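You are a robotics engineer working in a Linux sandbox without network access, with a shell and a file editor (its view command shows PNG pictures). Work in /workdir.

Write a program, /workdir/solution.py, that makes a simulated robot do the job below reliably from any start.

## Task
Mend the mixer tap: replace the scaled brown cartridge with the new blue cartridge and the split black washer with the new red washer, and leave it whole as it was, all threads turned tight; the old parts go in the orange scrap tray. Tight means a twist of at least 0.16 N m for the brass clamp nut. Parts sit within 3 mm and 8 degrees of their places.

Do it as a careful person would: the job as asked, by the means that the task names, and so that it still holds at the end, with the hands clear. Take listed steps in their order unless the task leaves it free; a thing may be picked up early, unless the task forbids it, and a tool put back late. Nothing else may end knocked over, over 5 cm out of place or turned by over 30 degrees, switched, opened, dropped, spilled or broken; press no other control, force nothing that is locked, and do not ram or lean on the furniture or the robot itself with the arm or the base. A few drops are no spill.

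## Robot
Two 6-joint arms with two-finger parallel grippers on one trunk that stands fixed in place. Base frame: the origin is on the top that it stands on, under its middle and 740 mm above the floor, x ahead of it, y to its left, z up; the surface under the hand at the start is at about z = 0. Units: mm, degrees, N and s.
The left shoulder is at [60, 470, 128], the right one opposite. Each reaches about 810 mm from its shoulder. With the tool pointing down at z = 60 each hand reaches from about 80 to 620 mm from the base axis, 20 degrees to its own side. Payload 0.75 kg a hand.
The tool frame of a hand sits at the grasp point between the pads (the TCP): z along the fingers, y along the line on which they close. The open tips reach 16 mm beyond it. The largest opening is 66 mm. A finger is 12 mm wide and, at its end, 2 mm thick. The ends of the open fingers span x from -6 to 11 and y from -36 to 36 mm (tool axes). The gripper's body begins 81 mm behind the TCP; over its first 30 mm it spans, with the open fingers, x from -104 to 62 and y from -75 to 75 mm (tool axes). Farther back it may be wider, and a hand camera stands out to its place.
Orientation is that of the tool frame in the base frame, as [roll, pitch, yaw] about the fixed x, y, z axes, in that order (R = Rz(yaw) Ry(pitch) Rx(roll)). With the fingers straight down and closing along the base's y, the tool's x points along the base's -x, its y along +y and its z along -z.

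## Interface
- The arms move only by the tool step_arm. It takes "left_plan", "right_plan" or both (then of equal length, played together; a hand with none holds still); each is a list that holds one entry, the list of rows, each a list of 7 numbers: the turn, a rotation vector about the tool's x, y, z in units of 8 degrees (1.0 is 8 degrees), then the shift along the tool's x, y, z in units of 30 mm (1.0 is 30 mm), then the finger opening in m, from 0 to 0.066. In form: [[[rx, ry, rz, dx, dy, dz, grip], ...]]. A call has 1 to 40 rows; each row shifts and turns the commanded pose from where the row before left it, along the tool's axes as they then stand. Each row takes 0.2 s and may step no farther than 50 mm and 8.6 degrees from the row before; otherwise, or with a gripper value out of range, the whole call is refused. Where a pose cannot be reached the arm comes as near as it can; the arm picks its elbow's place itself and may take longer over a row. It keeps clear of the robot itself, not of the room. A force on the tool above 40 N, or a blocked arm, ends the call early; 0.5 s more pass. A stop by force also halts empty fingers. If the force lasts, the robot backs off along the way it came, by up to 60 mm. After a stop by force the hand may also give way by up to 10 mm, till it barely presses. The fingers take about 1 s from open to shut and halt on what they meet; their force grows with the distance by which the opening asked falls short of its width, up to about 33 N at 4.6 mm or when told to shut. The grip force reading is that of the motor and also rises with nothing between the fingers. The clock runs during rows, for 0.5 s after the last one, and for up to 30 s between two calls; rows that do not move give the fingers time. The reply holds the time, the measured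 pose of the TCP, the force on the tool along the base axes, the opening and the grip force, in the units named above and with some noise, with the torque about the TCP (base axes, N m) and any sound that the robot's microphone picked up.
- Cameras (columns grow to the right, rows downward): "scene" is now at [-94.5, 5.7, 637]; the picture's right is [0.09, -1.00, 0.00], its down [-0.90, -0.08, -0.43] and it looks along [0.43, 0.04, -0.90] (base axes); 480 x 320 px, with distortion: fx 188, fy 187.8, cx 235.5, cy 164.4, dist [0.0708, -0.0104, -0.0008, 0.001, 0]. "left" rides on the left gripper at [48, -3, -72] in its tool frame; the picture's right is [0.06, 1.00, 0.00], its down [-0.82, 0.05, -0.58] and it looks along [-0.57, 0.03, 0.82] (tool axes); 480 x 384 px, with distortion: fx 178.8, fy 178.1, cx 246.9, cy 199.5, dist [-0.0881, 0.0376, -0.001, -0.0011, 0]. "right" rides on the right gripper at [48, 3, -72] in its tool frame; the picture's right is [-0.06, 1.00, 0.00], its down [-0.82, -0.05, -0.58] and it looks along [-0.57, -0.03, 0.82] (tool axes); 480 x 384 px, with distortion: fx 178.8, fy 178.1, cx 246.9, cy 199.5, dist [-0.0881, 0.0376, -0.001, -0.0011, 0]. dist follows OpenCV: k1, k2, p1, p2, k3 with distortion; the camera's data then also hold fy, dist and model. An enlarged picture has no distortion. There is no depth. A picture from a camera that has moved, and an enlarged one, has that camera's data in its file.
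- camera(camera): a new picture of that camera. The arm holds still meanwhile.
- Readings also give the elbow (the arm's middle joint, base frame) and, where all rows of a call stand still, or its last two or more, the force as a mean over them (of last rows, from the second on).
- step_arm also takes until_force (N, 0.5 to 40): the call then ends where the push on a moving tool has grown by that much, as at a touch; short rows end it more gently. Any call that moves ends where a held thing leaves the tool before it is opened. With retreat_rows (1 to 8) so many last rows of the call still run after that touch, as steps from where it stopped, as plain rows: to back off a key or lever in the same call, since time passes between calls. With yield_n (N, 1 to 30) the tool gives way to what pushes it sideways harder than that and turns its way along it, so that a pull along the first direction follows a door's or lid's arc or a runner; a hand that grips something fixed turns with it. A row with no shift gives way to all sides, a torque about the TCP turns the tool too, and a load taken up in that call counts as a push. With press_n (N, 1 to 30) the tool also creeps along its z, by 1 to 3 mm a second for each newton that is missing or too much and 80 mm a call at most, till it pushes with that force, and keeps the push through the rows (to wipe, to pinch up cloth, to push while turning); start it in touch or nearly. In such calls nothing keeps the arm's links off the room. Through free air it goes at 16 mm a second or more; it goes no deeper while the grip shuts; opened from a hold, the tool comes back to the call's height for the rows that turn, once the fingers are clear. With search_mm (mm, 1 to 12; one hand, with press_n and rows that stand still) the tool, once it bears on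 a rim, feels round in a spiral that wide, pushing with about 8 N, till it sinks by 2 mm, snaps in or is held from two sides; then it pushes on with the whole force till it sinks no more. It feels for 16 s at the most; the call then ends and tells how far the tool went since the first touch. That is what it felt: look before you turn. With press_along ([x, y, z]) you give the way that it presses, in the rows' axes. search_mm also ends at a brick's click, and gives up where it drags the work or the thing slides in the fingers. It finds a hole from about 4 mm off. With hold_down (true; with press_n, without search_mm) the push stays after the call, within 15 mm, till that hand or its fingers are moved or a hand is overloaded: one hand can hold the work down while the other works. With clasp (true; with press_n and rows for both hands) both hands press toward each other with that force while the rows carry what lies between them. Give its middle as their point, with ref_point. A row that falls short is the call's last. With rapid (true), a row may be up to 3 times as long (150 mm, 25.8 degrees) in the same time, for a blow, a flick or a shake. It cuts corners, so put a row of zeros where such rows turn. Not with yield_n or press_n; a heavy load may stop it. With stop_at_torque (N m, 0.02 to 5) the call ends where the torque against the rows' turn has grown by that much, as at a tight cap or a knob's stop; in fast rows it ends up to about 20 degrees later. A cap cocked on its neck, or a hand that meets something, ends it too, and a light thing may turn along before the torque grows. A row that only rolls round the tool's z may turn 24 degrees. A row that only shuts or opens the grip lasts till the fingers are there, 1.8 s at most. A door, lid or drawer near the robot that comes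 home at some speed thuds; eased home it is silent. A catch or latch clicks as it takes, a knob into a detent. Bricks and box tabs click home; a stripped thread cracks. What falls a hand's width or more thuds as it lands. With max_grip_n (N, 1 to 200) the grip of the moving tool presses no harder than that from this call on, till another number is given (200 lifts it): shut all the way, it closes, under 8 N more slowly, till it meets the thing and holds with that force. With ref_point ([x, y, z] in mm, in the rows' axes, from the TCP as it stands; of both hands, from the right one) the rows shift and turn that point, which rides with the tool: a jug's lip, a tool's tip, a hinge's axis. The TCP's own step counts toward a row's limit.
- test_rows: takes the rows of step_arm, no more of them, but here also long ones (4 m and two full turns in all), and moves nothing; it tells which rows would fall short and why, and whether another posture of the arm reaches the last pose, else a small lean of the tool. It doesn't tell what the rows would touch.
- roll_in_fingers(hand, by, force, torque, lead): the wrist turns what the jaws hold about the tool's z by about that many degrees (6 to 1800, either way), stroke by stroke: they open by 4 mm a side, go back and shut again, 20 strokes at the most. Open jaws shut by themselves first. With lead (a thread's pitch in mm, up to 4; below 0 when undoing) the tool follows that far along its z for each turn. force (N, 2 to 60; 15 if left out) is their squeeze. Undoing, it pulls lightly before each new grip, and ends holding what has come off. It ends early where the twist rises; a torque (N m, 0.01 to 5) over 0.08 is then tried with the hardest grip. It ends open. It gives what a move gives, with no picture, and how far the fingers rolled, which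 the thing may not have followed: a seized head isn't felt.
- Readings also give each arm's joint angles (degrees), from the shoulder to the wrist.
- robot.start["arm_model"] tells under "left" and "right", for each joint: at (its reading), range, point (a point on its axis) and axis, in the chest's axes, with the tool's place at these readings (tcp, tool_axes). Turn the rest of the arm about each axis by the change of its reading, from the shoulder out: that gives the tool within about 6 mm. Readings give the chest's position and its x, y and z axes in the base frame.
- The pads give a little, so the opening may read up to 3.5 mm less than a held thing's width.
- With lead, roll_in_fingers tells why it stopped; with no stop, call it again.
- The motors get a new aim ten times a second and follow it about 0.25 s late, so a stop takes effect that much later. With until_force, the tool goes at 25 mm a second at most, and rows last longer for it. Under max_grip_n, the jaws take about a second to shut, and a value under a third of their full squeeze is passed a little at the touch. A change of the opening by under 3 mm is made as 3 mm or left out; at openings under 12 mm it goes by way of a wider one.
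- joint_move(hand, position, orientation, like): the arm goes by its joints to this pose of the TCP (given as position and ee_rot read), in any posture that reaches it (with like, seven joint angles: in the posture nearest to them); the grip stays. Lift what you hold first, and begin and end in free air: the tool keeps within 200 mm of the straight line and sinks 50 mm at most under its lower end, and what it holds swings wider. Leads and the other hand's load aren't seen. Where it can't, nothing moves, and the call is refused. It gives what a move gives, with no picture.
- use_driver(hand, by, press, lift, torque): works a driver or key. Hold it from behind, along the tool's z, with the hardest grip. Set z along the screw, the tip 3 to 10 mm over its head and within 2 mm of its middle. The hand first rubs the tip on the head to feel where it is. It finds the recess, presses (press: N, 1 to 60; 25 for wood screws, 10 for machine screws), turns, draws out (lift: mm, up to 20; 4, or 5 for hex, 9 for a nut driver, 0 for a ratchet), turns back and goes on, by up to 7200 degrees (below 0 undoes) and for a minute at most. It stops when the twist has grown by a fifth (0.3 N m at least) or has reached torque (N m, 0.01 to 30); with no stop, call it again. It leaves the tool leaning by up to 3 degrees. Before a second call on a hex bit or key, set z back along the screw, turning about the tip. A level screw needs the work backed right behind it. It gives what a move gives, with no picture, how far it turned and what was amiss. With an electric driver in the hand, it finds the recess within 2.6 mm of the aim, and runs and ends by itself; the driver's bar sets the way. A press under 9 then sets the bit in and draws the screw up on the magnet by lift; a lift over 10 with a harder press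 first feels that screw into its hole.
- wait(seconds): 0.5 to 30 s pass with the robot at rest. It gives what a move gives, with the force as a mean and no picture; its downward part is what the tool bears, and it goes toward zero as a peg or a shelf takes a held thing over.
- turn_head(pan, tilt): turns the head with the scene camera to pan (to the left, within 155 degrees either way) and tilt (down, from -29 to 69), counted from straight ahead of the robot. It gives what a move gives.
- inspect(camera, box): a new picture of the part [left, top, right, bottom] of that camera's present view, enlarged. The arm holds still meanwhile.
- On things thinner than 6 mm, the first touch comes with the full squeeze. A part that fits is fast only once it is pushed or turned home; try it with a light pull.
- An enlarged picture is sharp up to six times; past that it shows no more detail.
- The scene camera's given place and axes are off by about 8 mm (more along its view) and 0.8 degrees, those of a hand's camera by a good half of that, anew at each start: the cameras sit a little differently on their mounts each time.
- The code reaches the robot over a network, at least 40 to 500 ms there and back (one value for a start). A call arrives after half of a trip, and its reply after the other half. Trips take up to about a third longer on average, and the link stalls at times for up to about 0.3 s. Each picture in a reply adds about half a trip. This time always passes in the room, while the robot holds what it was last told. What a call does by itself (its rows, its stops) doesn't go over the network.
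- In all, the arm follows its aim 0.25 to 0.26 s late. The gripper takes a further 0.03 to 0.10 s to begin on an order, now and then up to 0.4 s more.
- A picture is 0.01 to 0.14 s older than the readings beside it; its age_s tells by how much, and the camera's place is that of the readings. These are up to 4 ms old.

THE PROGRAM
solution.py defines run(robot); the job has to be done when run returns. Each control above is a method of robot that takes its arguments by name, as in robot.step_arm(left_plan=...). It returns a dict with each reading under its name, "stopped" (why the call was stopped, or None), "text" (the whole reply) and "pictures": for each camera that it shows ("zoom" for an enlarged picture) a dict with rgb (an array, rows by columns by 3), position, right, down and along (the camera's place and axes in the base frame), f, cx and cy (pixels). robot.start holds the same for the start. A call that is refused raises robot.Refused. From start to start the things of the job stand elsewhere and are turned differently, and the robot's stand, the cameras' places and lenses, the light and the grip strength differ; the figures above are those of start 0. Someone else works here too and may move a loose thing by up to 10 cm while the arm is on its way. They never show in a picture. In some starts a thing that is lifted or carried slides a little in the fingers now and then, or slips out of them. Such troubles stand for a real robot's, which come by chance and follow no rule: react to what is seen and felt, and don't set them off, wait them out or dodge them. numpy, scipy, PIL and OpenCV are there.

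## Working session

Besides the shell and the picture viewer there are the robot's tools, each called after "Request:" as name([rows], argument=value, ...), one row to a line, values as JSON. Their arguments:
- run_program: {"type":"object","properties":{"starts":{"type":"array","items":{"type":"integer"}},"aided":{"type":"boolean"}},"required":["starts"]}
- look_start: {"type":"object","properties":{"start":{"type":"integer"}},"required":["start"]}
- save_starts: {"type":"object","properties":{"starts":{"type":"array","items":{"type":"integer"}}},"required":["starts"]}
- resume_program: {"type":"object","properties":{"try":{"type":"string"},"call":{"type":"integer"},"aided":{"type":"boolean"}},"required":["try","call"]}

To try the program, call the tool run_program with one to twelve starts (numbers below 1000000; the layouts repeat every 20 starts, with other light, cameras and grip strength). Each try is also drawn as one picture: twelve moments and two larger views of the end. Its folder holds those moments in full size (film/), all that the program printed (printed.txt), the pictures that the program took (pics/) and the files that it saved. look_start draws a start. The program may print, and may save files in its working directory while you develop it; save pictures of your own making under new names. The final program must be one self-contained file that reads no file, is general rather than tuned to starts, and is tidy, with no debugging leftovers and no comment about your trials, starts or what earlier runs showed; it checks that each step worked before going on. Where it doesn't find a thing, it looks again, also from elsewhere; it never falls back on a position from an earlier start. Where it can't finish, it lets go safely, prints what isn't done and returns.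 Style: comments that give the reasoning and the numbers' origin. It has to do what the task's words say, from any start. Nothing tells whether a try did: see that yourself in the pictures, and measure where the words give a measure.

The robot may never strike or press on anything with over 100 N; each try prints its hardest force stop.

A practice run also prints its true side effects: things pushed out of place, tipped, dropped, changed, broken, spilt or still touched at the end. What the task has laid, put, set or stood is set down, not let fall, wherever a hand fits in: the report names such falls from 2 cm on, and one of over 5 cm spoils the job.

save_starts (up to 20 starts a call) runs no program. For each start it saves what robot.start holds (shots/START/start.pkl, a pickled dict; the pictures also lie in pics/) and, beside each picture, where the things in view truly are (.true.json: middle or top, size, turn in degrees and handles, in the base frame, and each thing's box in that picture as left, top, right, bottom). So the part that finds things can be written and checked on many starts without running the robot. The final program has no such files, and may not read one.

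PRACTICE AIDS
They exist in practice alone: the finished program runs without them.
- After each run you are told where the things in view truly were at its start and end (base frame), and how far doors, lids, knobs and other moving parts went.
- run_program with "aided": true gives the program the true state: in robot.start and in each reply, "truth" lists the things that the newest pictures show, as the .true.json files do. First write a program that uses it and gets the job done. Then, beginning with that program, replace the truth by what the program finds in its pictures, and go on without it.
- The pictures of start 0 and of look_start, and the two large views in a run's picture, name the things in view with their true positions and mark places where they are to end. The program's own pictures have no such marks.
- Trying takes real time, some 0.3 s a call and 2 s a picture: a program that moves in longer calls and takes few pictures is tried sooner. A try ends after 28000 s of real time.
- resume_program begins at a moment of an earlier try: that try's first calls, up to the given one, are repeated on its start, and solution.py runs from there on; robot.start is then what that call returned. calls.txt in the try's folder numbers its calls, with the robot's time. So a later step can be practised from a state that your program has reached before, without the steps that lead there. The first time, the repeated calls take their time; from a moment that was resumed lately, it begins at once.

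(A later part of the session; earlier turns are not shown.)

```bash
cd /workdir && cat s2_view.py
```

```text
# ---------------------------------------------------------------------------------------------
# Seeing: outlines of known shapes are fitted to the edges in a picture
# ---------------------------------------------------------------------------------------------

def camera_axes(picture):
    axes = np.array([picture["right"], picture["down"], picture["along"]], float).T
    return Rotation.from_matrix(axes).as_matrix()


def frame(lens, R, p, points):
    """The box of a camera's view that holds the points, in that view's proportions."""
    height, width = lens["rgb"].shape[:2]
    if points is None:
        return [0, 0, width, height]
    local = (np.asarray(points, float) - p) @ R
    flat = local[:, :2] / np.maximum(local[:, 2:], 10.0)
    r2 = np.minimum((flat ** 2).sum(1, keepdims=True), 2.0)
    flat = flat * (1 + lens["dist"][0] * r2 + lens["dist"][1] * r2 ** 2)
    size = np.array([width, height], float)
    pixels = np.clip(flat * lens["f"] + [lens["cx"], lens["cy"]], 0, size)
    part = size * np.clip((np.ptp(pixels, axis=0) / size).max(), 1 / 6, 1)   # sharp up to 6 times
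    corner = np.clip((pixels.min(0) + pixels.max(0) - part) / 2, 0, size - part)
    return [int(value) for value in np.r_[corner, corner + part]]


def block(centre, half, low, high):
    return np.array([[centre[0] + x, centre[1] + y, z]
                     for x in (-half, half) for y in (-half, half) for z in (low, high)])


# Weights of red, green and blue that make a colour stand out from grey.
TINTS = {"red": (1.0, -1.0, 0.0), "blue": (-1.0, 0.0, 1.0), "brass": (0.5, 0.5, -1.0),
         "orange": (1.0, 0.0, -1.0)}


class View:
    """An enlarged picture (these have no distortion) with its camera's axes R and place p."""

    def __init__(self, picture, R, p, arm=None):
        self.rgb = picture["rgb"].astype(np.float32)
        self.f, self.centre = picture["f"], np.array([picture["cx"], picture["cy"]])
        self.R, self.p = R, p
        self.size = np.array(self.rgb.shape[1::-1])
        self.hand = None if arm is None else (arm.p, arm.R, arm.opening, arm.q)
        self.layers = {}

    def project(self, points):
        local = (points - self.p) @ self.R
        return self.centre + self.f * local[..., :2] / np.maximum(local[..., 2:], 1.0)

    def rays(self, pixels):
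        flat = (np.atleast_2d(pixels) - self.centre) / self.f
        return np.c_[flat, np.ones(len(flat))] @ self.R.T

    def on_level(self, pixels, z):
        rays = self.rays(pixels)
        return self.p + rays * ((z - self.p[2]) / rays[:, 2:])

    def scale(self, point):
        """Pixels per mm at a point."""
        return self.f / max((point - self.p) @ self.R[:, 2], 10.0)

    def layer(self, tint, blur=1.0):
        """How much of a tint each pixel has, whatever the light; grey is 0.

        "light", "dark" and "any" (an edge of either sense) go by the logarithm of the brightness.
        """
        if (tint, blur) not in self.layers:
            rgb = cv2.GaussianBlur(self.rgb, (0, 0), 0.8)
            if tint in TINTS:
                # Most of any picture is grey table or steel, which gives the colour of the light.
                cast = np.median((rgb / (rgb.mean(2, keepdims=True) + 1)).reshape(-1, 3)[::7], 0)
                rgb = rgb / np.clip(cast, 0.8, 1.2)
                value = rgb @ np.float32(TINTS[tint]) / (rgb.mean(2) * 2 + 25)
            else:
                value = np.log(rgb.mean(2) + 15) * (-0.6 if tint == "dark" else 0.6)
            self.layers[tint, blur] = cv2.GaussianBlur(value.astype(np.float32), (0, 0), blur)
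        return self.layers[tint, blur]

    def sample(self, layer, pixels):
        return map_coordinates(layer, [pixels[..., 1], pixels[..., 0]], order=1, mode="nearest")

    def shows(self, points):
        """Which points lie in the picture and not behind a finger."""
        pixels = self.project(points)
        seen = ((pixels > 3) & (pixels < self.size - 4)).all(1)
        if self.hand is not None:
            p, R, opening, _ = self.hand
            along = np.linspace(0, 1, 60)[:, None, None]
            x, y, z = np.moveaxis((points + along * (self.p - points) - p) @ R, -1, 0)
            back, out = TIP + 2 - z, np.abs(y) - opening / 2
            # A finger is a wedge that widens backwards from its tip.
            seen &= ~((back > 0) & (np.abs(x - PAD_X) < 7 + 0.4 * back)
                      & (out > 0.8) & (out < 5 + 0.6 * back)).any(0)
        return seen

    def blobs(self, tint, level, least):
        """(middle, area, pixels) of each patch of a tint that has at least so many pixels."""
        layer = self.layer(tint, 0.5)
        count, labels, stats, middles = cv2.connectedComponentsWithStats(
            (layer > np.median(layer) + level).astype(np.uint8))
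        return [(middles[k], stats[k, 4], np.argwhere(labels == k)[:, ::-1])
                for k in range(1, count) if stats[k, 4] >= least]


def oval(radius, stretch=(1, 1), middle=(0, 0)):
    """Corners of a circle, about 1 mm apart; a radius below 0 runs the other way, for a bore."""
    turns = np.linspace(0, 2 * np.pi, max(48, int(6 * abs(radius))), False) * np.sign(radius)
    return np.c_[np.cos(turns), np.sin(turns), 0 * turns] * [*stretch, 1] * abs(radius) + [*middle, 0]


def oblong(half_x, half_y, count):
    corners = np.array([[1, -1, 0], [1, 1, 0], [-1, 1, 0], [-1, -1, 0]]) * [half_x, half_y, 0]
    return np.concatenate([np.linspace(a, b, count, False)
                           for a, b in zip(corners, np.roll(corners, -1, 0))])


class Shape:
    """The edges of a thing in its own frame: origin under its axis, x to its front, z up.

    walls: (ring, low, high, tint, crease). The rims and flanks that bound the tint are used, and
        where crease names a tint also the fold between the top and the wall that is in view.
    lines: (from, to, outward, tint).
    solids: (bore radius, radius, low, high), whatever may hide an edge.
    """

    def __init__(self, walls=(), lines=(), solids=(), spacing=1.2):
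        self.walls, self.lines, self.solids, self.spacing = walls, lines, solids, spacing

    def outline(self, eye):
        """Points, tangents, outward directions and tints of the edges that are seen from eye."""
        found = []

        def add(points, tangents, outward, tint):
            found.append((points, np.broadcast_to(tangents, points.shape),
                          np.broadcast_to(outward, points.shape), np.full(len(points), tint, "U6")))

        def line(a, b, outward, tint):
            a, b = np.array(a, float), np.array(b, float)
            count = max(3, int(np.linalg.norm(b - a) / self.spacing))
            add(a + ((np.arange(count) + 0.5) / count)[:, None] * (b - a), b - a, outward, tint)

        for ring, low, high, tint, crease in self.walls:
            along = np.roll(ring, -1, 0) - ring
            rim, out = ring + along / 2, np.cross(along, UP)
            facing = ((eye - rim) * out).sum(1) > 0
            add(rim[~facing] + UP * high, along[~facing], out[~facing], tint)
            if crease:
                add(rim[facing] + UP * high, along[facing], out[facing], crease)
            if high > low:
                add(rim[facing] + UP * low, along[facing], out[facing], tint)
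                for k in np.flatnonzero(facing != np.roll(facing, 1)):
                    line(ring[k] + UP * low, ring[k] + UP * high, out[k] + out[k - 1], tint)
        for a, b, outward, tint in self.lines:
            line(a, b, np.array(outward, float), tint)
        points, tangents, outward, tints = (np.concatenate(part) for part in zip(*found))
        sight = (eye - points) / np.linalg.norm(eye - points, axis=1)[:, None]
        path = points + np.arange(1.0, 130.0, 1.0)[:, None, None] * sight
        across, height = np.hypot(path[..., 0], path[..., 1]), path[..., 2]
        seen = np.ones(len(points), bool)
        for bore, radius, low, high in self.solids:
            seen &= ~((across >= bore + 0.3 * (bore > 0)) & (across < radius - 0.3)
                      & (height > low + 0.3) & (height < high - 0.3)).any(0)
        return points[seen], tangents[seen], outward[seen], tints[seen]


class Pose:
    """Where a thing is. match is the share of its outline that was found there."""

    def __init__(self, p, R=None, match=0.0):
        self.p, self.R, self.match = np.array(p, float), np.eye(3) if R is None else R, match

    def __call__(self, points):
        return self.p + np.asarray(points, float) @ self.R.T

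    def plumb(self, z):
        """The upright pose whose axis meets this one's at the height z."""
        return Pose(self([0, 0, z]) - UP * z, spin(self.yaw), self.match)

    @property
    def yaw(self):
        return heading(self.R)

    @property
    def tilt(self):
        return np.degrees(np.arccos(np.clip(self.R[2, 2], -1, 1)))


def visible_edges(view, shape, pose):
    """A shape's edge points (in its own frame), with pixels, outward normals and tints."""
    points, tangents, outward, tints = shape.outline((view.p - pose.p) @ pose.R)
    pixels = view.project(pose(points))
    along = view.project(pose(points + 0.01 * tangents)) - pixels
    normals = along[:, ::-1] * [1, -1] / (np.linalg.norm(along, axis=1)[:, None] + 1e-12)
    normals *= np.sign(((view.project(pose(points + 0.01 * outward)) - pixels) * normals).sum(1))[:, None]
    seen = view.shows(pose(points))
    return points[seen], pixels[seen], normals[seen], tints[seen]


def contrast(view, pixels, normals, tints, blur, gap):
    """How much the tint falls outwards across each edge point; pixels is (..., points, 2)."""
    result = np.zeros(pixels.shape[:-1], np.float32)
    for tint in set(tints):
        own, layer = tints == tint, view.layer(tint, blur)
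        here, step = pixels[..., own, :], normals[own] * gap
        fall = view.sample(layer, here - step) - view.sample(layer, here + step)
        result[..., own] = np.abs(fall) if tint == "any" else fall
    return result


def variants(pose, yaws=(0,), heights=(0,)):
    """The pose turned about its own axis, and shifted along it."""
    return [Pose(pose([0, 0, z]), pose.R @ spin(yaw)) for yaw in yaws for z in heights]


def search(view, shape, guesses, reach, doubts=0.0):
    """The pose within reach of a guess, sideways, at which the outline stands out best."""
    scale = view.scale(guesses[0].p)
    step = max(reach / 22, 1.2 / scale, reach / 4 if len(guesses) > 25 else 0)
    grid = np.arange(-int(reach / step), int(reach / step) + 1) * step
    shifts = np.array([[x, y, 0] for x in grid for y in grid if np.hypot(x, y) <= reach])
    blur = round(max(1.0, 0.6 * step * scale), 1)
    best = Pose(guesses[0].p, guesses[0].R, -1.0)
    for guess, doubt in zip(guesses, np.broadcast_to(doubts, len(guesses))):
        points, _, normals, tints = visible_edges(view, shape, guess)
        if len(points) < 10:
            continue
        some = slice(None, None, len(points) // 130 + 1)
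        pixels = view.project(guess(points[some]) + shifts[:, None])
        fall = contrast(view, pixels, normals[some], tints[some], blur, blur)
        score = (np.sign(fall) * np.sqrt(np.minimum(np.abs(fall) / 0.12, 1))).mean(1)
        if score.max() - doubt > best.match:
            best = Pose(guess.p + shifts[score.argmax()], guess.R, score.max() - doubt)
    return best


def fit(view, shape, pose, shift, tilt, yaw=0.01, about=None, reaches=(2.5, 1.2, 0.6, 0.5)):
    """Draws the outline onto the nearest edges, looking less far (mm) each round.

    shift, tilt and yaw say how far pose is expected to be off, in the frame `about`. A seventh
    unknown is by how many pixels the blur of the picture makes a tinted thing look larger.
    """
    spread = np.r_[np.broadcast_to(shift, 3), np.broadcast_to(tilt, 2), yaw, 0.7]
    middle = pose(shape.outline((view.p - pose.p) @ pose.R)[0].mean(0))
    about, scale = about or Pose(middle), view.scale(middle)

    def moved(change):
        swing = turn(about.R @ (change * spread)[3:6])
        return Pose(about((change * spread)[:3]) + swing @ (pose.p - about.p), swing @ pose.R)

    change, match = np.zeros(7), 0.0
    for reach in reaches:
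        points, pixels, normals, tints = visible_edges(view, shape, moved(change))
        span = max(reach * scale, 2.0)
        steps = np.arange(-span - 0.5, span + 0.75, 0.5)
        fall = contrast(view, pixels + steps[:, None, None] * normals, normals, tints, 0.6, 1.2)
        peak = np.clip((fall * (1 - 0.4 * (steps[:, None] / span) ** 2)).argmax(0), 1, len(steps) - 2)
        before, top, after = (fall[peak + k, np.arange(len(points))] for k in (-1, 0, 1))
        offset = steps[peak] + np.clip(0.25 * (before - after)
                                       / np.minimum(before - 2 * top + after, -1e-6), -1, 1)
        clear = (top > 0.02) & (np.abs(offset) < span)
        if clear.sum() < 10:
            return Pose(pose.p, pose.R)
        edge, weight = (pixels + offset[:, None] * normals)[clear], np.minimum(top[clear] / 0.08, 1)
        soft, bloat = max(0.7, span / 4), spread[6] * (tints[clear] != "any")

        def misfit(trial):
            return ((view.project(moved(trial)(points[clear])) - edge) * normals[clear]).sum(1) + trial[6] * bloat

        def cost(trial):
            off = misfit(trial)
            return np.r_[np.sign(off) * soft * np.sqrt(weight * np.log1p((off / soft) ** 2)), 2 * trial]

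        change = least_squares(cost, change, method="lm", xtol=1e-4, ftol=1e-4).x
        match = (np.abs(misfit(change)) < max(1.0, 0.3 * scale)).sum() / len(points)
    result = moved(change)
    result.match = match;result.bloat=change[6]*spread[6]
    return result
```

```bash
cd /workdir && cat s3_parts.py s4_room.py
```

```text
# ---------------------------------------------------------------------------------------------
# The things of the job
# ---------------------------------------------------------------------------------------------

def finger_shape():
    """The open fingertips as the hand camera sees them, in the tool frame."""
    lines = []
    for side in (-1, 1):
        y = side * WIDE / 2
        lines += [((8.1, y, TIP), (0.3, y, TIP), (0, -side, 0), "dark"),
                  ((-1.4, y + side * 0.2, 14), (-13.8, y + side * 3.6, -20), (-1, -side, 0), "dark"),
                  ((9.5, y + side * 2.9, 14), (13.5, y + side * 11.5, -6), (1, 0, 0), "dark")]
    return Shape(lines=lines, spacing=0.7)


def washer_shape(tint, opening=WIDE):
    """A ring that the fingers squash grows a quarter as much the other way."""
    squash = max(0.0, 1 - (opening + 0.4) / 32)
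    walls = [(oval(radius, (1 + squash / 4, 1 - squash)), 0.7, 7.1, tint, None) for radius in (16, -10.1)]
    return Shape(walls, solids=[(10.1 * (1 + squash / 4), 16 * (1 - squash), 0.7, 7.1)])


def cartridge_shape(body, neck, bare=0.0):
    """A cartridge of these tints that is covered up to the height bare."""
    walls = [(oblong(3.8, 3.8, 8), 66.4, 81.6, "brass", "brass"),
             (oval(9.45), 50.3 if bare < 50 else 65.4, 65.4, neck, None)]
    if bare < 50:
        walls.append((oval(14.75), bare, 50, body, None))
    return Shape(walls, solids=[(0, 14.75, 0, 50), (0, 9.45, 50, 65.6), (0, 4.1, 65, 82)])


def cap_shape(radius, height, tint, crease):
    return Shape([(oval(radius), 0, height - 0.55, tint, crease),
                  (oval(10.2), height, height, "any", "any")], solids=[(0, radius, 0, height - 0.55)])


FINGERS = finger_shape()
DOT_X, DOT_Y = 7.2, 4.0                       # the dots on the handle; blue is to the left of its front
HANDLE = Shape([(oval(2.4, middle=(DOT_X, DOT_Y)), 21, 21, "blue", "blue"),
                (oval(2.4, middle=(DOT_X, -DOT_Y)), 21, 21, "red", "red"),
                (oval(21.3), 19.7, 19.7, "any", None)],
               [((27, 9 * y, 16), (62, 9 * y, 16), (0, y, 0), "any") for y in (-1, 1)])
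STEM = Shape([(oblong(3.8, 3.8, 8), 81.6, 81.6, "brass", "brass")])
# The pale arrow over the cartridge's rib and the root of that rib, which stand out from the blue.
MARK = Shape(lines=[((15, 2.6 * y, 44.5), (15, 0, 32.5), (0, -y, 0), "blue") for y in (-1, 1)]
             + [((15, -y, z), (15, y, z), (0, 0, -1), "blue") for y, z in ((2.4, 44.8), (2.8, 31))],
             solids=[(0, 15, 0, 50)], spacing=0.7)
# The threaded neck of the tap, in the tap's frame.
NECK = Shape([(oval(18.1), 97.5, 97.5, "brass", None)], solids=[])
TRAY = Shape([(oblong(75, 55, 40), 24, 24, "orange", None)])
# The leaflet stands as a tent; its frame lies at the middle of its front foot.
LEAFLET = Shape(lines=[((0, -210, 0), (0, 210, 0), (1, 0, 0), "light")]
                + [((0, 210 * y, 0), (-55, 210 * y, 150), (0, y, 0), "light") for y in (-1, 1)], spacing=5)


class Part:
    """A loose thing: its size, the height of its foot in the tap and how it is gripped.

    tips is how far above its foot the fingertips take it, and twists by how much the camera's side
    of the hand may be turned from its front (None if it is round). cue is what gives it away from
    afar: a tint, how much of it, at what height, and the least and largest area in mm2.
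    """

    def __init__(self, name, shape, radius, height, seat, tips, cue, squeeze=200, twists=None, lever=0):
        self.name, self.shape, self.radius, self.height, self.seat = name, shape, radius, height, seat
        self.tips, self.cue, self.squeeze, self.twists = tips, cue, squeeze, twists
        self.least_width = radius * (1.6 if squeeze == 200 else 1.2)
        self.cloud = np.concatenate([pillar(radius, height)] + [slab(radius, lever, 12, height)] * (lever > 0))
        self.pose = None                      # where it stands, on the table or in the tray
        self.held = None                      # its pose in the tool frame


def pillar(radius, height):
    ring = oval(radius)[::6]
    return np.concatenate([ring + UP * z for z in np.linspace(0, height, int(height / 10) + 2)])


def slab(start, end, half, height):
    """Points on the top of a box, and half way up its sides."""
    x, y = (np.linspace(a, b, int((b - a) / 10) + 2) for a, b in ((start, end), (-half, half)))
    return np.array([[a, b, z] for a in x for b in y for z in (height / 2, height)])


def dot_pairs(view, z):
    """Pixels of each blue dot that has a red one beside it, if they lie on the level z."""
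    area = (2.4 * view.scale(view.on_level(view.size / 2, z)[0])) ** 2
    blue, red = ([middle for middle, size, _ in view.blobs(tint, level, 0.4 * area) if size < 9 * area]
                 for tint, level in (("blue", 0.08), ("red", 0.12)))
    return [np.array([a, b]) for a in blue for b in red
            if 6 < np.linalg.norm(np.diff(view.on_level([a, b], z), axis=0)) < 10.5]


def squared_up(view, pose):
    """A cartridge's pose, turned by up to 45 degrees to agree with the square top of its stem."""
    stem = search(view, STEM, variants(pose, range(-42, 45, 6)), 2.0)
    return Pose(pose.p, fit(view, STEM, stem, 1, 0.01, 5, pose, (0.8, 0.5, 0.5)).R, pose.match)


def under_dots(blue, red, depth):
    """The pose of a handle, or of the tap, whose origin is that far under these dots."""
    R = spin(np.degrees(np.arctan2(red[0] - blue[0], blue[1] - red[1])))
    return Pose((blue + red) / 2 - R @ [DOT_X, 0, depth], R)


# ---------------------------------------------------------------------------------------------
# Room for the hand
# ---------------------------------------------------------------------------------------------

class Room:
    """What stands on the table, as points on its surfaces."""

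    def __init__(self, things):
        self.things = things
        self.fixed = {"post": np.concatenate([pillar(22, 420), pillar(48, 25)])}

    def add_tap(self, pose):
        self.fixed["tap"] = pose(np.concatenate([slab(-55, 55, 75, 10), slab(25, 128, 16, 66),
                                                 pillar(26, 131), pillar(6, 148)]))

    def add_leaflet(self, pose):
        self.fixed["leaflet"] = pose([[x, y, 265 - 2.75 * abs(x + 96)] for x in np.arange(0, -193, -6)
                                      for y in np.arange(-215, 216, 14)])

    def points(self, without=()):
        return np.concatenate([cloud for name, cloud in self.fixed.items() if name not in without]
                              + [thing.pose(thing.cloud) for thing in self.things
                                 if thing.pose is not None and thing not in without])

    @staticmethod
    def gap(points, p, R, opening):
        """Distance from the points to the hand: the fingers in four slices, camera and body."""
        boxes = np.array([(-1 - 0.36 * b, 9 + 0.2 * b, opening / 2 + 2 + 0.43 * b, TIP - b, TIP - a)
                          for a, b in ((0, 10), (10, 25), (25, 55), (55, 97))]
                         + [(30, 64, 24, -100, -58), (-104, 62, 75, -220, -81)])
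        local = ((points[np.hypot(*(points - p)[:, :2].T) < 230] - p) @ R)[:, None]
        low, high = boxes[:, [0, 2, 3]] * [1, -1, 1], boxes[:, [1, 2, 4]]
        return np.linalg.norm(np.maximum(np.maximum(low - local, local - high), 0), axis=2).min(initial=99)

    def best(self, arm, options, opening, without=()):
        """Of the hand poses (p, R, cost), the one in reach with most room for its cost, or None."""
        points, best, top = self.points(without), None, -np.inf
        for p, R, cost in sorted(options, key=lambda option: option[2]):
            if 25 - cost <= top:
                break
            if arm.overreach(p, R) > 0 or abs(arm.roll_at(p, heading(R @ FINGERS_DOWN))) > arm.ROLL_LIMIT:
                continue
            gap = self.gap(points, p, R, opening)
            if gap > 2 and min(gap, 25) - cost > top:
                best, top = (p, R), min(gap, 25) - cost
        return best

    def spot(self, part, arms, near, front, keep_free=None):
        """A free place on the table for a part, which all these arms reach with the fingers down."""
        points = self.points([part])
        if "leaflet" in self.fixed:           # its place is known least well
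            points = np.r_[points, self.fixed["leaflet"] + front[:, 0] * 50]
        if keep_free is not None:
            points = np.r_[points, keep_free(pillar(25, 10))]
        places = np.array([[x, y, 0.0] for x in range(60, 470, 10) for y in range(-380, 381, 10)])
        for arm in arms:
            span = np.hypot(*(places - arm.shoulder)[:, :2].T)
            places = places[(span > 230) & (span < 570)]
        rim = (part.cloud[part.cloud[:, 2] == part.height] @ front.T)[:, :2]
        gaps = cKDTree(points[:, :2]).query(places[:, None, :2] + rim, distance_upper_bound=70)[0].min(1)
        # The hand's body reaches 62 mm towards the post, so places near that count as narrow.
        gaps = np.minimum(np.minimum(gaps, 65), np.hypot(places[:, 0], places[:, 1]) - 100)
        if not (gaps > 22).any():
            raise Trouble("there is no free place for the " + part.name)
        return Pose(places[(gaps - np.linalg.norm(places - near, axis=1) / 15 - 99 * (gaps <= 22)).argmax()], front)
```

```bash
cd /workdir && sed -n 1,420p s5_job.py
```

```text
# ---------------------------------------------------------------------------------------------
# Finding, picking and placing
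# ---------------------------------------------------------------------------------------------

CRUISE = 205.0                                # at this height of the TCP a held part clears the tap
ALL_ROUND = range(-180, 180, 15)


class Bench:
    """The two arms, the cameras and all that is known of the things on the table."""

    def __init__(self, robot):
        self.robot = robot
        self.arms = [Arm(robot, "right"), Arm(robot, "left")]
        self.handle = Part("handle", HANDLE, 22, 21, 135, 3, ("blue", 0.08, 21, 8, 50),
                           twists=(0, -25, 25, 180), lever=83)
        self.shroud = Part("shroud", cap_shape(25.5, 44.5, "any", None), 25.5, 44.5, 86, 12,
                           ("dark", 0.2, 44, 120, 600))
        self.nut = Part("nut", cap_shape(22.05, 39, "brass", "brass"), 22, 39, 88.5, 9, ("brass", 0.2, 35, 700, 3500))
        self.old_washer = Part("old washer", washer_shape("dark"), 16, 8, 116, 2, ("dark", 0.3, 6, 250, 1100), 8)
        self.old_cartridge = Part("old cartridge", cartridge_shape("any", "any"), 15, 82, 66, 36,
                                  ("brass", 0.2, 75, 30, 400))
        self.washer = Part("new washer", washer_shape("red"), 16, 8, 116, 2, ("red", 0.25, 6, 200, 1100), 5)
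        self.cartridge = Part("new cartridge", cartridge_shape("blue", "light"), 15, 82, 66, 20, ("blue", 0.15, 33, 250, 2500),
                              twists=(0, -15, 15, -30, 30, -45, 45, 180, -150, 150))
        self.tray = Part("tray", TRAY, 0.1, 25, 0, 0, ("orange", 0.35, 24, 9000, 26000))
        self.tray.cloud = np.concatenate([oblong(75, 55, 14) + UP * z for z in (12, 25)])
        self.room = Room([self.handle, self.shroud, self.nut, self.old_washer, self.old_cartridge,
                          self.washer, self.cartridge, self.tray])
        self.busy = None                      # the arm that is out over the table
        self.tap = {}                         # the tap's pose as each arm reads it
        self.lens, self.aside = None, np.eye(3)

    # -- moving about --

    def travel(self, arm, p, R, within=2.0):
        """Up, across at the cruising height, and down to p; the other arm gets out of the way."""
        if self.busy not in (None, arm):
            self.rest(self.busy)
        self.busy = arm
        if np.hypot(*(p - arm.p)[:2]) > 20 or np.abs(angles(R @ arm.R.T)).max() > 20:
            z = max(CRUISE, min(p[2], arm.p[2]))
            if arm.p[2] < z - 8:
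                arm.move(at_height(arm.p, z))
            # The hand's body needs 160 mm from the post to turn.
            for place, axes in ((arm.p, arm.R), (p, R)):
                distance = np.hypot(place[0], place[1])
                if distance < 150:
                    arm.move(at_height(place * 160 / distance, z), axes)
            arm.move(at_height(p, max(z, p[2])), R)
        if arm.p[2] > p[2] + 40:              # a long move may end 8 mm off
            arm.settle(at_height(p, arm.p[2]), R, 4)
            arm.move(p + UP * 10, R)
        arm.settle(p, R, within)

    def rest(self, arm):
        """To the arm's own side, where it is clear of the work and of the scene camera's view."""
        self.busy = arm
        self.travel(arm, np.array([190.0, np.sign(arm.shoulder[1]) * 340, 250]), upright(0), 6)
        self.busy = None

    # -- looking --

    def scene(self, points):
        R, p = self.aside @ camera_axes(self.lens), np.array(self.lens["position"], float)
        picture = self.robot.inspect(camera="scene", box=frame(self.lens, R, p, points))["pictures"]["zoom"]
        return View(picture, R, p)

    def sight(self, arm, shape, guess, margin):
        """An enlarged picture of a shape that is no farther than margin from the guess."""
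        edges = guess(shape.outline((arm.p + arm.R @ arm.eye_p - guess.p) @ guess.R)[0])
        return arm.look(np.concatenate([edges + step for step in block((0, 0), margin + 3, -3, 3)]))

    def measure(self, arm, shape, guess, reach, shift, tilt=0.4, yaw=0.01, heights=(0,)):
        self.view = self.sight(arm, shape, guess, reach)
        found = search(self.view, shape, variants(guess, heights=heights), reach)
        return fit(self.view, shape, found, shift, tilt, yaw)

    def check_camera(self, arm):
        """The fingers show how the camera really sits on the hand."""
        arm.fingers(WIDE)
        view = arm.look(Pose(arm.p, arm.R)([[x, y, z] for x in (-8, 8) for y in (-44, 44) for z in (-10, 22)]))
        view.hand = None
        pose = fit(view, FINGERS, search(view, FINGERS, variants(Pose(arm.p, arm.R), heights=range(-9, 10, 3)), 11), 4, 0.45, 0.45)
        if pose.match < 0.8:
            raise Trouble("the %s camera does not show its fingers" % arm.side)
        arm.eye_R, arm.eye_p = pose.R.T @ view.R, (view.p - pose.p) @ pose.R

    def check_wrist(self, arm, tap):
        """Sights the dots on the tap from several places, which gives its pose and the wrist's skew."""
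        dots, sights = tap([DOT_X, 0, 156]), []
        home = at_height(arm.shoulder - dots, 0)
        near = max(0.0, np.linalg.norm(home) - 525)          # the reach at the cruising height
        home /= np.linalg.norm(home)
        for back, aside, z in ((40, 0, 270), (5, 40, 205), (5, -40, 205), (0, 0, 190), (60, 0, 205), (20, 0, 240)):
            if len(sights) == 4:
                break
            p = at_height(dots + home * (near + back) + np.cross(UP, home) * aside, z)
            # The camera looks between the fingers, so it has to be on the side away from the dots.
            away = p - dots + home * 15
            self.travel(arm, p, upright(np.degrees(np.arctan2(-away[1], -away[0]))), 4)
            view = arm.look(block(dots, 22 if sights else 45, 146, 166))
            pairs = dot_pairs(view, 156)
            if len(pairs) == 1:
                sights.append((arm.p, arm.q, np.c_[(pairs[0] - view.centre) / view.f, [1, 1]]))
                dots = view.on_level(pairs[0], 156).mean(0)

        def misses(x):
            result = [x[:3] * 0.03]           # a skew of 3 degrees weighs as a miss of 0.1 mm
            for p, q, rays in sights:
                R = arm.chain(q + np.r_[0, 0, 0, x[:3]])[1]
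                local = ((x[3:6] + np.outer([1, -1], [x[6], x[7], 0]) - p) @ R - arm.eye_p) @ arm.eye_R
                result.append((local - rays * local[:, 2:])[:, :2].ravel())
            return np.concatenate(result)

        solved = least_squares(misses, np.r_[0, 0, 0, dots, tap.R[:2, 1] * DOT_Y])
        if len(sights) < 4 or solved.fun.std() > 0.8:
            raise Trouble("the %s camera cannot sight the tap" % arm.side)
        arm.skew[3:], dots, half = solved.x[:3], solved.x[3:6], at_height(solved.x[6:], 0)
        arm.note_pose(arm.p, arm.read_R, arm.q)
        self.tap[arm] = under_dots(dots + half, dots - half, 156)
        return solved.fun.std()

    def tiles(self, z):
        """Enlarged scene pictures that cover the table in reach, its middle first."""
        for x, y in ((260, 0), (260, -260), (260, 260), (60, -130), (60, 130), (460, -130), (460, 130)):
            yield self.scene([[x + a, y + b, z] for a in (-125, 125) for b in (-160, 160)])

    def survey(self):
        for arm in self.arms:
            self.rest(arm)
        self.robot.turn_head(pan=0, tilt=60)
        self.lens = self.robot.camera(camera="scene")["pictures"]["scene"]
        for view in self.tiles(156):
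            pairs = dot_pairs(view, 156)
            if pairs:                         # the leaflet shows such dots too, but stands farther off
                dots = min((view.on_level(pair, 156) for pair in pairs), key=lambda pair: pair[0][0])
                break
        else:
            raise Trouble("the tap is not in sight")
        tap = under_dots(*dots, 156)
        self.room.add_tap(tap)
        # The right arm does the fitting, unless the tap is near the end of its reach only.
        right, left = (arm.overreach(tap([0, 0, 160])) for arm in self.arms)
        self.main, self.helper = self.arms[::-1] if right > max(left + 35, -10) else self.arms
        for arm in (self.helper, self.main):
            self.check_camera(arm)
            self.check_wrist(arm, tap)
        self.rest(self.main)
        tap = self.tap[self.main]
        self.room.add_tap(tap)
        # The scene camera sits a little askew; the dots, whose place is now known, show by how much.
        self.aside = Rotation.align_vectors([tap([DOT_X, 0, 156]) - view.p], [dots.mean(0) - view.p])[0].as_matrix()
        view = self.scene([[x, y, 0] for x in (20, 620) for y in (-420, 420)])
        pose = search(view, LEAFLET, variants(Pose(tap([-170, 0, 0]), tap.R), range(-32, 33, 4)), 260)
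        if pose.match > 0.5:
            self.room.add_leaflet(search(view, LEAFLET, variants(pose, range(-3, 4)), 25))
        for thing in (self.tray, self.washer, self.cartridge):
            thing.pose = next(iter(self.candidates(view, thing)), None)

    def candidates(self, view, part):
        """Where patches of the part's cue lie on the table, the largest first."""
        tint, level, z, least, most = part.cue
        found = []
        for middle, count, pixels in view.blobs(tint, level, 8):
            p = view.on_level(middle, z)[0]
            area = count / view.scale(p) ** 2
            if not (least < area < most and 0 < p[0] < 600 and abs(p[1]) < 520):
                continue
            pose = Pose(at_height(p, 0), match=area)
            if part is self.tray:
                centre, (a, b), yaw = cv2.minAreaRect(np.float32(view.on_level(pixels, z)[:, :2]))
                pose = Pose(at_height(centre, 0), spin(yaw + 90 * (b > a)), area)
            elif self.tray.pose and (np.abs((p - self.tray.pose.p) @ self.tray.pose.R)[:2] < (85, 65)).all():
                continue
            # What is drawn on the leaflet seems to lie under it.
            if "leaflet" not in self.room.fixed or self.hidden_by_leaflet(view, p) is False:
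                found.append(pose)
        return sorted(found, key=lambda pose: -pose.match)

    def hidden_by_leaflet(self, view, p):
        sheet = self.room.fixed["leaflet"]
        return bool(np.linalg.norm(view.project(sheet) - view.project(p), axis=1).min() < 10 * view.scale(p))

    def overlook(self, arm, pose, yaw=0.0, back=0.0):
        """Brings the hand over a place at the cruising height, turned as near to yaw as is safe."""
        options = []
        for twist in ALL_ROUND:
            R = upright(yaw + twist)
            p = at_height(pose.p + R[:, 0] * back, CRUISE)
            options.append((p, arm.in_reach(p, R), abs(twist) / 6))
        self.travel(arm, *(self.room.best(arm, options, arm.grip) or min(options, key=lambda o: o[2])[:2]), 5)

    def confirm(self, arm, part, guess):
        """The part's pose if the hand camera finds it standing near the guess, else None."""
        self.overlook(arm, guess, wrap(guess.yaw + 180) if part is self.handle else 0.0)
        if part is self.handle:
            view = arm.look(block(guess.p, 45, 0, 25))
            pairs = dot_pairs(view, guess.p[2] + 21)
            if not pairs:
                return None
            guess = under_dots(*view.on_level(pairs[0], guess.p[2] + 21), 21)
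        pose = self.measure(arm, part.shape, guess, 3 if part is self.handle else 22, (5, 5, 4),
                            yaw=8 if part in (self.handle, self.tray) else 0.01)
        if pose.match < 0.4:
            return None
        return self.front_of_cartridge(arm, squared_up(self.view, pose)) if part is self.cartridge else pose

    def front_of_cartridge(self, arm, pose):
        """The square stem leaves four ways for the rib to point; each view shows two at best."""
        first = pose.yaw % 90 - 45
        for twist in (0, 180, 45, -135, -45, 135):
            self.overlook(arm, pose, wrap(first + twist), 45)
            pose = self.measure(arm, self.cartridge.shape, pose, 6, (3, 3, 2))
            if pose.match < 0.4:
                return None
            pose = squared_up(self.view, pose)
            mark = search(self.view, MARK, variants(pose, range(0, 360, 90)), 1.0)
            if mark.match > 0.55:
                return Pose(pose.p, mark.R)
        return None

    def locate(self, arm, part):
        """Finds a part where it was last seen or, if someone has moved it, wherever it is now."""
        pose = part.pose and self.confirm(arm, part, part.pose)
        if not pose:
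            raise Trouble("the %s is not in sight" % part.name)
        part.pose = pose

    # -- handling --

    def grasp(self, arm, part, pose, tips, pitches=(0,), without=()):
        """The best hand pose to take a part with the fingertips that far above its foot, or None."""
        options = []
        for twist in part.twists or ALL_ROUND:
            yaw = twist + (pose.yaw + 180 if part.twists else 0)
            for pitch in pitches:
                R = upright(yaw) @ turn([0, pitch, 0])
                tip = pose.p + UP * (tips + 5 * abs(np.sin(np.radians(pitch))))
                options.append((tip - R @ [PAD_X, 0, TIP], R, abs(pitch) * 0.8 + abs(twist) / (15 if part.twists else 45)))
        return self.room.best(arm, options, self.ajar(part), [part, *without])

    @staticmethod
    def ajar(part):
        return min(WIDE, 2 * part.radius + 18)

    def grip(self, arm, part, pose):
        """Shuts the fingers on a part that stands at pose."""
        arm.fingers(0, part.squeeze)
        if not part.least_width < arm.opening < 2 * part.radius + 2.5:
            arm.fingers(self.ajar(part))
            raise Trouble("the fingers did not close on the " + part.name)
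        part.held = Pose((pose.p - arm.p) @ arm.R * [1, 0, 1], arm.R.T @ pose.R)
        arm.holding = part

    def let_go(self, arm):
        part, arm.holding = arm.holding, None
        arm.fingers(self.ajar(part))

    def in_hand(self, arm):
        """Sees how the held part lies in the fingers; it can slide, and swing about their tips."""
        part = arm.holding
        shape = part.shape
        if part.squeeze < 200:
            shape = washer_shape(part.cue[0], arm.opening if part is self.washer else WIDE)
            part.held.R = Rotation.align_vectors([part.held.R[:, 2]], [-UP])[0].as_matrix() @ FINGERS_DOWN
        hand = Pose(arm.p, arm.R)
        guess, tips = Pose(hand(part.held.p), arm.R @ part.held.R), hand([PAD_X, 0, TIP - 2])
        view = self.sight(arm, shape, guess, 8)
        changes = np.array([(swing, slide) for swing in range(-30, 31, 5) for slide in (0, 3, 6, 9)])
        guesses = [Pose(tips + turn(arm.R[:, 1] * swing) @ (guess.p - tips) + arm.R[:, 2] * slide,
                        turn(arm.R[:, 1] * swing) @ guess.R) for swing, slide in changes]
        pose = search(view, shape, guesses, 3, np.abs(changes) @ [0.002, 0.005])
        pose = fit(view, shape, pose, (2, 0.5, 2), (1.5, 4), 3 if part.twists else 0.01, arm.R)
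        if pose.match < 0.3:
            raise Trouble("it is not clear how the %s lies in the fingers" % part.name)
        part.held = Pose((pose.p - arm.p) @ arm.R, arm.R.T @ pose.R)

    def hand_for(self, arm, pose, keyed, without=()):
        """The best hand pose that brings the held part to pose, or None."""
        part, options = arm.holding, []
        for twist in (0,) if keyed else ALL_ROUND:
            R = spin(twist) @ pose.R @ part.held.R.T
            options.append((pose.p - R @ part.held.p, R, abs(heading(R @ FINGERS_DOWN)) / 45))
        return self.room.best(arm, options, self.ajar(part), [part, *without])

    def pick(self, arm, part):
        arm.fingers(WIDE)
        self.locate(arm, part)
        hand = self.grasp(arm, part, part.pose, part.tips, range(-24, 25, 8))
        if hand is None:
            raise Trouble("there is no room to take the " + part.name)
        p, R = hand
        self.travel(arm, p + UP * min(part.height - part.tips + 18, 50), R)
        pose = self.measure(arm, part.shape, part.pose, 6, (3, 3, 3), yaw=3 if part.twists else 0.01)
        if pose.match < 0.4:
            raise Trouble("the %s has gone from under the hand" % part.name)
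        p, part.pose = p + pose.p - part.pose.p, pose
        arm.fingers(self.ajar(part))
        arm.settle(p + UP * 5, R, 1.5)
        arm.settle(p, R, 0.8)
        self.grip(arm, part, pose)
        part.pose = None
        arm.move(arm.p + UP * 30, pace=10)

    def put(self, arm, pose):
        """Stands the held part on the surface at pose."""
        part = arm.holding
        for height in (CRUISE, 0):            # it may have shifted on the way, so look at the end of that
            self.in_hand(arm)
            hand = self.hand_for(arm, pose, part is self.handle)
            if hand is None:
                raise Trouble("there is no room to put the %s down" % part.name)
            p, R = hand
            self.travel(arm, at_height(p, max(height, p[2] + 12)), R, 5 if height else 2)
        # Down in steps of 2 mm (8 N where the arm is stiffest), till the hand no longer follows.
        for height in range(6, -13, -2):
            before = arm.p[2]
            arm.move(p + UP * height, R, pace=4, push=0)
            if before - arm.p[2] < 0.8 and arm.p[2] > p[2] + height + 1.5:
                break
        hand = Pose(arm.p, arm.R)
        part.pose = Pose(hand(part.held.p), spin(heading(arm.R @ part.held.R)))
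        self.let_go(arm)
        arm.move(arm.p + UP * (part.height - part.tips + 15), pace=15)


# ---------------------------------------------------------------------------------------------
# The job
# ---------------------------------------------------------------------------------------------

class Job(Bench):

    def at_tap(self, arm, z):
        tap = self.tap[arm]
        return Pose(tap.p + UP * z, tap.R)

    def see_on_tap(self, arm, shape, foot, top, **options):
        """Hovers over the tap with the hand empty, and measures a shape whose origin is at foot."""
        guess = self.at_tap(arm, foot)
        arm.fingers(WIDE)
        self.travel(arm, self.at_tap(arm, max(top + TIP + 8, 150)).p, upright(guess.yaw + 180), 1.5)
        return self.measure(arm, shape, guess, 4, **{"shift": (2, 2, 2), **options})

    def pull_off(self, arm, part, pose, tips):
        p, R = self.grasp(arm, part, pose, tips, range(-8, 9, 4), ["tap"])
        arm.fingers(self.ajar(part))
        self.travel(arm, p, R, 0.8)
        if part is self.nut:
            self.unscrew(arm, Pose(pose.p, pose.R))
        else:
            self.grip(arm, part, pose)
        clear = (102 if part is self.old_cartridge else 152) - part.seat
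        p, R = at_height(arm.p, p[2]), arm.R
        arm.move(p + UP * (clear + 4), R, pace=5)
        arm.settle(p + UP * (clear + 6), R, 2)

    def roll(self, arm, by, **options):
        count = int(abs(by) / 22) + 1
        arm.aim[5] += by * arm.way
        arm.send([[0.0, 0.0, by / count / 8, 0.0, 0.0, 0.0, arm.grip / 1000]] * count + arm.still(1), **options)

    def grip_nut(self, arm, nut, roll, pad):
        """Turns the open hand till its last joint reads roll, and shuts it with the nut at x = pad."""
        self.roll(arm, (roll - arm.q[5]) * arm.way)
        R = arm.in_reach(nut([0, 0, self.nut.tips + TIP]), upright(arm.yaw))
        arm.settle(nut([0, 0, self.nut.tips]) - R @ [pad, 0, TIP], R, 1.0)
        self.grip(arm, self.nut, nut)

    def stroke(self, arm, nut, by, **options):
        """Three quarters of a turn. The jaws centre the hand at both ends, which gives the nut's axis."""
        self.grip_nut(arm, nut, -by / 2 * arm.way, 1.0)
        first = Pose(arm.p, arm.R)
        if by > 0:
            arm.move(arm.p, arm.R, push=3)
        self.roll(arm, by, **options)
        if not arm.stopped:
            felt = first([(arm.p - first.p) @ first.R[:, 0], 0, TIP])
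            nut.p[:2] += np.clip(felt - nut.p, -2, 2)[:2]

    def unscrew(self, arm, nut):
        for count in range(12):
            self.stroke(arm, nut, -270)
            if count >= 4:                    # the thread has about 3.3 turns
                low = arm.p
                arm.move(low + UP * 10, pace=4)
                if arm.p[2] > low[2] + 6:
                    arm.move(low + UP * 2, pace=4)
                    self.let_go(arm)
                    break
            self.let_go(arm)
        else:
            raise Trouble("the nut does not come loose")
        nut.p[2] += 4
        arm.settle(nut([0, 0, self.nut.tips + TIP]), nut.yaw + 180, 2)
        self.grip_nut(arm, nut, arm.q[5], PAD_X)

    def screw_down(self, arm, nut):
        for _ in range(10):
            self.stroke(arm, nut, 270, stop_at_torque=0.2)
            snug = arm.stopped or arm.twist > 0.15
            self.let_go(arm)
            if not snug:
                continue
            # Jaws that slide far round a tight nut run off it: the rest goes in small steps, well centred.
            self.grip_nut(arm, nut, 0, PAD_X)
            twists = []
            while len(twists) < 14 and not (twists[-2:] and min(twists[-2:]) > 0.42):
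                self.roll(arm, 3)
                twists.append(arm.twist)
            self.let_go(arm)
            if min(twists[-3:]) > 0.27 or min(twists[-2:]) > 0.42:
                return
        raise Trouble("the nut does not get tight")

    def park(self, part):
        arm, tap = self.main, self.tap[self.main]
        pose = self.see_on_tap(arm, part.shape, part.seat, max(148, part.seat + part.height),
                               yaw=2 if part.twists else 0.01)
        if pose.match < 0.35:
```

```bash
cd /workdir && sed -n '421,$p' s5_job.py; cat dev.py
```

```text
            raise Trouble("the %s is not seen on the tap" % part.name)
        part.seated = pose
        self.pull_off(arm, part, pose, part.tips)
        try:
            relay = self.room.spot(self.cartridge, self.arms, tap.p, tap.R)
        except Trouble:
            relay = None
        self.put(arm, self.room.spot(part, [arm], tap.p, tap.R, relay))

    def scrap(self, part, end):
        def reaches(arm):
            return arm.overreach(self.at_tap(arm, 150).p) < 0 and arm.overreach(self.tray.pose.p + UP * 60) < -30
        arm = next(filter(reaches, (self.main, self.helper)), self.main)
        pose = self.see_on_tap(arm, cartridge_shape("any", "any", 58), 66, 148, shift=(2, 2, 1), yaw=2)
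        self.pull_off(arm, part, Pose(pose.p + UP * (part.seat - 66), pose.R), max(part.tips, 3))
        if not reaches(arm):
            tap = self.tap[arm]
            self.put(arm, self.room.spot(part, self.arms, tap.p, tap.R))
            arm = self.helper
            self.pick(arm, part)
        self.locate(arm, self.tray)
        self.put(arm, Pose(self.tray.pose([end * 30, 0, 4])))

    def fetch(self, part):
        arm, tap = self.main, self.tap[self.main]
        if self.grasp(arm, part, part.pose, part.tips, range(-16, 17, 8)) is None:
            self.pick(self.helper, part)
            self.put(self.helper, self.room.spot(part, self.arms, tap.p, tap.R))
        self.pick(arm, part)

    def slide_on(self, part, seat, entry, steps):
        """Lowers the held part from entry towards its seat; steps are (height above it, push)."""
        arm = self.main
        keyed = bool(part.twists)
        self.in_hand(arm)
        p, R = self.hand_for(arm, seat, keyed, ["tap"])
        self.travel(arm, p + UP * (entry + 8), R)
        for nudge in ((0, 0), (0, 0), (1.2, 0), (-1.2, 0), (0, 1.2), (0, -1.2)):
            self.in_hand(arm)
            p, R = self.hand_for(arm, Pose(seat([*nudge, 0]), seat.R), keyed, ["tap"])
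            arm.settle(p + UP * (entry + 3), R, 0.5)
            for height, push in steps:
                arm.move(p + UP * height, R, pace=4, push=push)
                if arm.p[2] > p[2] + height + 3:
                    break
            else:
                return p, R
            arm.move(p + UP * (entry + 6), R, pace=5)
        raise Trouble("the %s does not go on" % part.name)

    def press(self, p, R, pushes):
        arm = self.main
        for push in pushes:
            arm.move(p, R, pace=4, push=push)
            if "snap" in arm.text:
                return True
        return False

    def rise(self):
        self.let_go(self.main)
        self.main.move(at_height(self.main.p, self.at_tap(self.main, 180).p[2]), pace=15)

    def fit_cartridge(self):
        arm, part = self.main, self.cartridge
        neck = self.see_on_tap(arm, NECK, 0, 98)
        seat = Pose(neck.p + UP * part.seat, self.tap[arm].R)
        self.fetch(part)
        p, R = self.slide_on(part, seat, 33, ((29, 2), (24, 5), (18, 6)))
        self.let_go(arm)
        # The fingers take it again higher up, or they would meet the neck.
        arm.settle(p + UP * 36, R, 1)
        self.grip(arm, part, Pose(seat.p + UP * 18, seat.R))
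        arm.move(p + UP * 27, R, pace=4, push=6)
        self.press(p + UP * 18, R, (6, 10, 15))
        self.rise()
        self.stem = self.see_on_tap(arm, cartridge_shape("blue", "light", 33), 66, 148, yaw=3)

    def fit_washer(self):
        arm, part = self.main, self.washer
        self.fetch(part)
        p, R = self.slide_on(part, Pose(self.stem.p + UP * 50, self.stem.R), 32, ((19, 0), (11, 1), (6, 1), (1, 2)))
        self.press(p + UP, R, (5,))
        self.rise()
        self.see_on_tap(arm, part.shape, 116, 148, tilt=4)

    def fit_nut(self):
        arm, part = self.main, self.nut
        self.fetch(part)
        p, R = self.slide_on(part, part.seated, 60, ((44, 0), (33, 0), (24, 0), (15, 0), (9, 1), (5, 3)))
        self.press(p + UP * 5, R, (5,))
        self.let_go(arm)
        self.screw_down(arm, Pose(part.seated.p + UP * 3, part.seated.R))
        arm.move(self.at_tap(arm, 180).p, pace=15)
        self.see_on_tap(arm, part.shape, part.seat, 148)

    def fit_shroud(self):
        arm, part = self.main, self.shroud
        self.fetch(part)
        p, R = self.slide_on(part, part.seated, 62, ((46, 0), (37, 1), (25, 1), (13, 1), (4, 2)))
        self.press(p, R, (6, 12, 18, 24))
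        self.rise()
        self.see_on_tap(arm, part.shape, part.seat, 148)
        self.stem = self.see_on_tap(arm, cartridge_shape("blue", "light", 58), 66, 148, shift=(2, 2, 1), yaw=3)

    def fit_handle(self):
        arm, part = self.main, self.handle
        self.fetch(part)
        p, R = self.slide_on(part, Pose(at_height(self.stem.p, part.seated.p[2]), self.stem.R), 13, ((10, 2), (6, 3)))
        self.press(p, R, (4, 8, 14, 20, 26))
        self.rise()
        self.see_on_tap(arm, part.shape, part.seat, 156, yaw=3)

    def run(self):
        self.survey()
        for part in (self.handle, self.shroud, self.nut):
            self.park(part)
        self.scrap(self.old_washer, 1)
        self.scrap(self.old_cartridge, -1)
        self.fit_cartridge()
        self.fit_washer()
        self.fit_nut()
        self.fit_shroud()
        self.fit_handle()
        self.rest(self.main)


def run(robot):
    Job(robot).run()

# ======== dev hooks ========
import pickle,time,traceback,sys,functools
np.set_printoptions(precision=1,suppress=True,linewidth=250,floatmode='fixed')
LOG=open('log.txt','w');MOV=open('moves.txt','w');REC=[];ST=dict(t=0,depth=0,n=0,truth={},path=[])
def log(*a): print('%4d %5.0f'%(ST['n'],ST['t']),' '*ST['depth'],*a,file=LOG,flush=True)
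def short(x):
    if isinstance(x,Part):return x.name
    if isinstance(x,Arm):return x.side[0]
    if isinstance(x,Pose):return 'P%s y%.0f t%.1f m%.2f'%(x.p,x.yaw,x.tilt,x.match)
    if isinstance(x,np.ndarray):return str(x) if x.ndim==1 else 'R%.0f'%heading(x@FINGERS_DOWN)
    if isinstance(x,(Shape,View)):return ''
    if isinstance(x,(tuple,list)):return '('+' '.join(short(y) for y in x)+')'
    if isinstance(x,float):return '%.2f'%x
    return str(x)[:40]
def trace(cls,name):
    f=getattr(cls,name)
    @functools.wraps(f)
    def g(self,*a,**k):
        log('>',name,*[short(x) for x in a]);ST['depth']+=1;ST['path'].append(name+':'+','.join(x.name for x in a if isinstance(x,Part)))
        try:r=f(self,*a,**k)
        except Exception as e:log('!!',name,type(e).__name__,e);raise
        finally:ST['depth']-=1;ST['path'].pop()
        if r is not None:log('<',name,short(r))
        return r
    setattr(cls,name,g)
for c in(Bench,Job):
    for n,f in list(vars(c).items()):
        if callable(f) and not isinstance(f,staticmethod) and n not in('__init__','travel','sight','scene','measure','tiles','candidates','hidden_by_leaflet','overlook','grasp','hand_for','at_tap','roll','stroke','grip_nut','grip','let_go','rest','rise','press','run','attempt','on_table','free_of'):trace(c,n)
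_fit=fit
def vd(view):return dict(rgb=view.rgb.astype(np.uint8),f=view.f,centre=view.centre,R=view.R,p=view.p,hand=view.hand)
def fit(view,shape,pose,*a,**k):
    r=_fit(view,shape,pose,*a,**k)
    REC.append(dict(v=vd(view),shape=shape.__dict__,guess=ST.get('guess',pose).__dict__.copy(),start=pose.__dict__.copy(),pose=r.__dict__.copy(),args=a,kw=k,path='/'.join(ST['path']),n=ST['n'],truth=ST['truth'],opt=ST.get('opt')))
    g=ST.pop('guess',pose);log('fit#%d'%(len(REC)-1),'s%.2f'%pose.match,short(r),'d',r.p-g.p,'rot',angles(r.R@g.R.T))
    return r
_sight=Bench.sight
def sight(self,arm,shape,guess,*a,**k):ST['guess']=guess;ST['opt']=(a,k);return _sight(self,arm,shape,guess,*a,**k)
Bench.sight=sight
_look=Arm.look
def look(self,*a):
    p0=self.p;v=_look(self,*a);print(ST['n'],self.side[0],'look drift',self.p-p0,file=MOV,flush=True);ST['last']=v;return v
Arm.look=look
_search=search
def search(view,shape,gs,*a,**k):
    r=_search(view,shape,gs,*a,**k);pose=gs[0]
    if shape in(MARK,LEAFLET):
        REC.append(dict(v=vd(view),shape=shape.__dict__,guess=pose.__dict__.copy(),start=pose.__dict__.copy(),pose=r.__dict__.copy(),args=a,kw=k,path='/'.join(ST['path'])+'/search',n=ST['n'],truth=ST['truth']));log('search#%d'%(len(REC)-1),short(r))
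    return r
_move=Arm.move
def move(self,p,yaw=None,pace=30.,push=None,**k):
    p0=self.p;_move(self,p,yaw,pace,push,**k)
    R=self.in_reach(np.array(p),upright(yaw) if np.ndim(yaw)==0 else yaw) if yaw is not None else self.R
    print(ST['n'],self.side[0],'to',np.array(p),'d',p-p0,'err',self.p-p,'rot',angles(self.R@R.T),'push',push,'F',self.force,'lag',np.array2string(self.aim-self.q,precision=2),file=MOV,flush=True)
    if push is not None:log('push',push,'to',np.array(p),'err',self.p-p,'F',self.force,'op',self.opening)
Arm.move=move
_fingers=Arm.fingers
def fingers(self,o,f=None):
    p0=self.p;_fingers(self,o,f);print(ST['n'],self.side[0],'fingers',o,'drift',self.p-p0,file=MOV,flush=True)
    if o==0:log('shut',self.side[0],self.opening,'at',self.p,'yaw %.0f'%self.yaw)
Arm.fingers=fingers
_roll=Job.roll
def roll(self,arm,by,**k):
    _roll(self,arm,by,**k)
    if arm.grip==0:log('roll',round(by),'twist',arm.twist,'p',arm.p,'F',arm.force,'q5 %.1f aim %.1f'%(arm.q[5],arm.aim[5]),'op',arm.opening)
Job.roll=roll
class Spy:
    def __init__(self,r):self._r=r;self.start=r.start;self.Refused=r.Refused
    def __getattr__(self,n):
        f=getattr(self._r,n)
        def g(**k):
            r=f(**k);ST['n']+=1;ST['t']=r.get('time_s',ST['t'])
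            if r.get('stopped'):log('STOP',r['stopped'])
            for l in r['text'].split('\n'):
                if 'heard' in l:log('HEARD',l[:150])
            if r.get('truth') and r.get('pictures'):
                for t in r['truth']:
                    if 'centre' in t:
                        o=ST['truth'].get(t['name']);ST['truth']={**ST['truth'],t['name']:t}
                        if o is None or np.abs(np.subtract(o['centre'],t['centre'])).max()>0.5 or o['tilt']!=t['tilt']:log('    T',t['name'],t['centre'],'y',t['yaw'],'t',t['tilt'],t['foot_top_z'])
            return r
        return g
_run=run
def run(robot):
    t=time.time()
    try:_run(Spy(robot))
    except Exception:log('Traceback',traceback.format_exc()[-1200:]);print('EXC',traceback.format_exc().split('\n')[-2])
    finally:pickle.dump(REC,open('rec.pkl','wb'));log('END real %.0f'%(time.time()-t))
```

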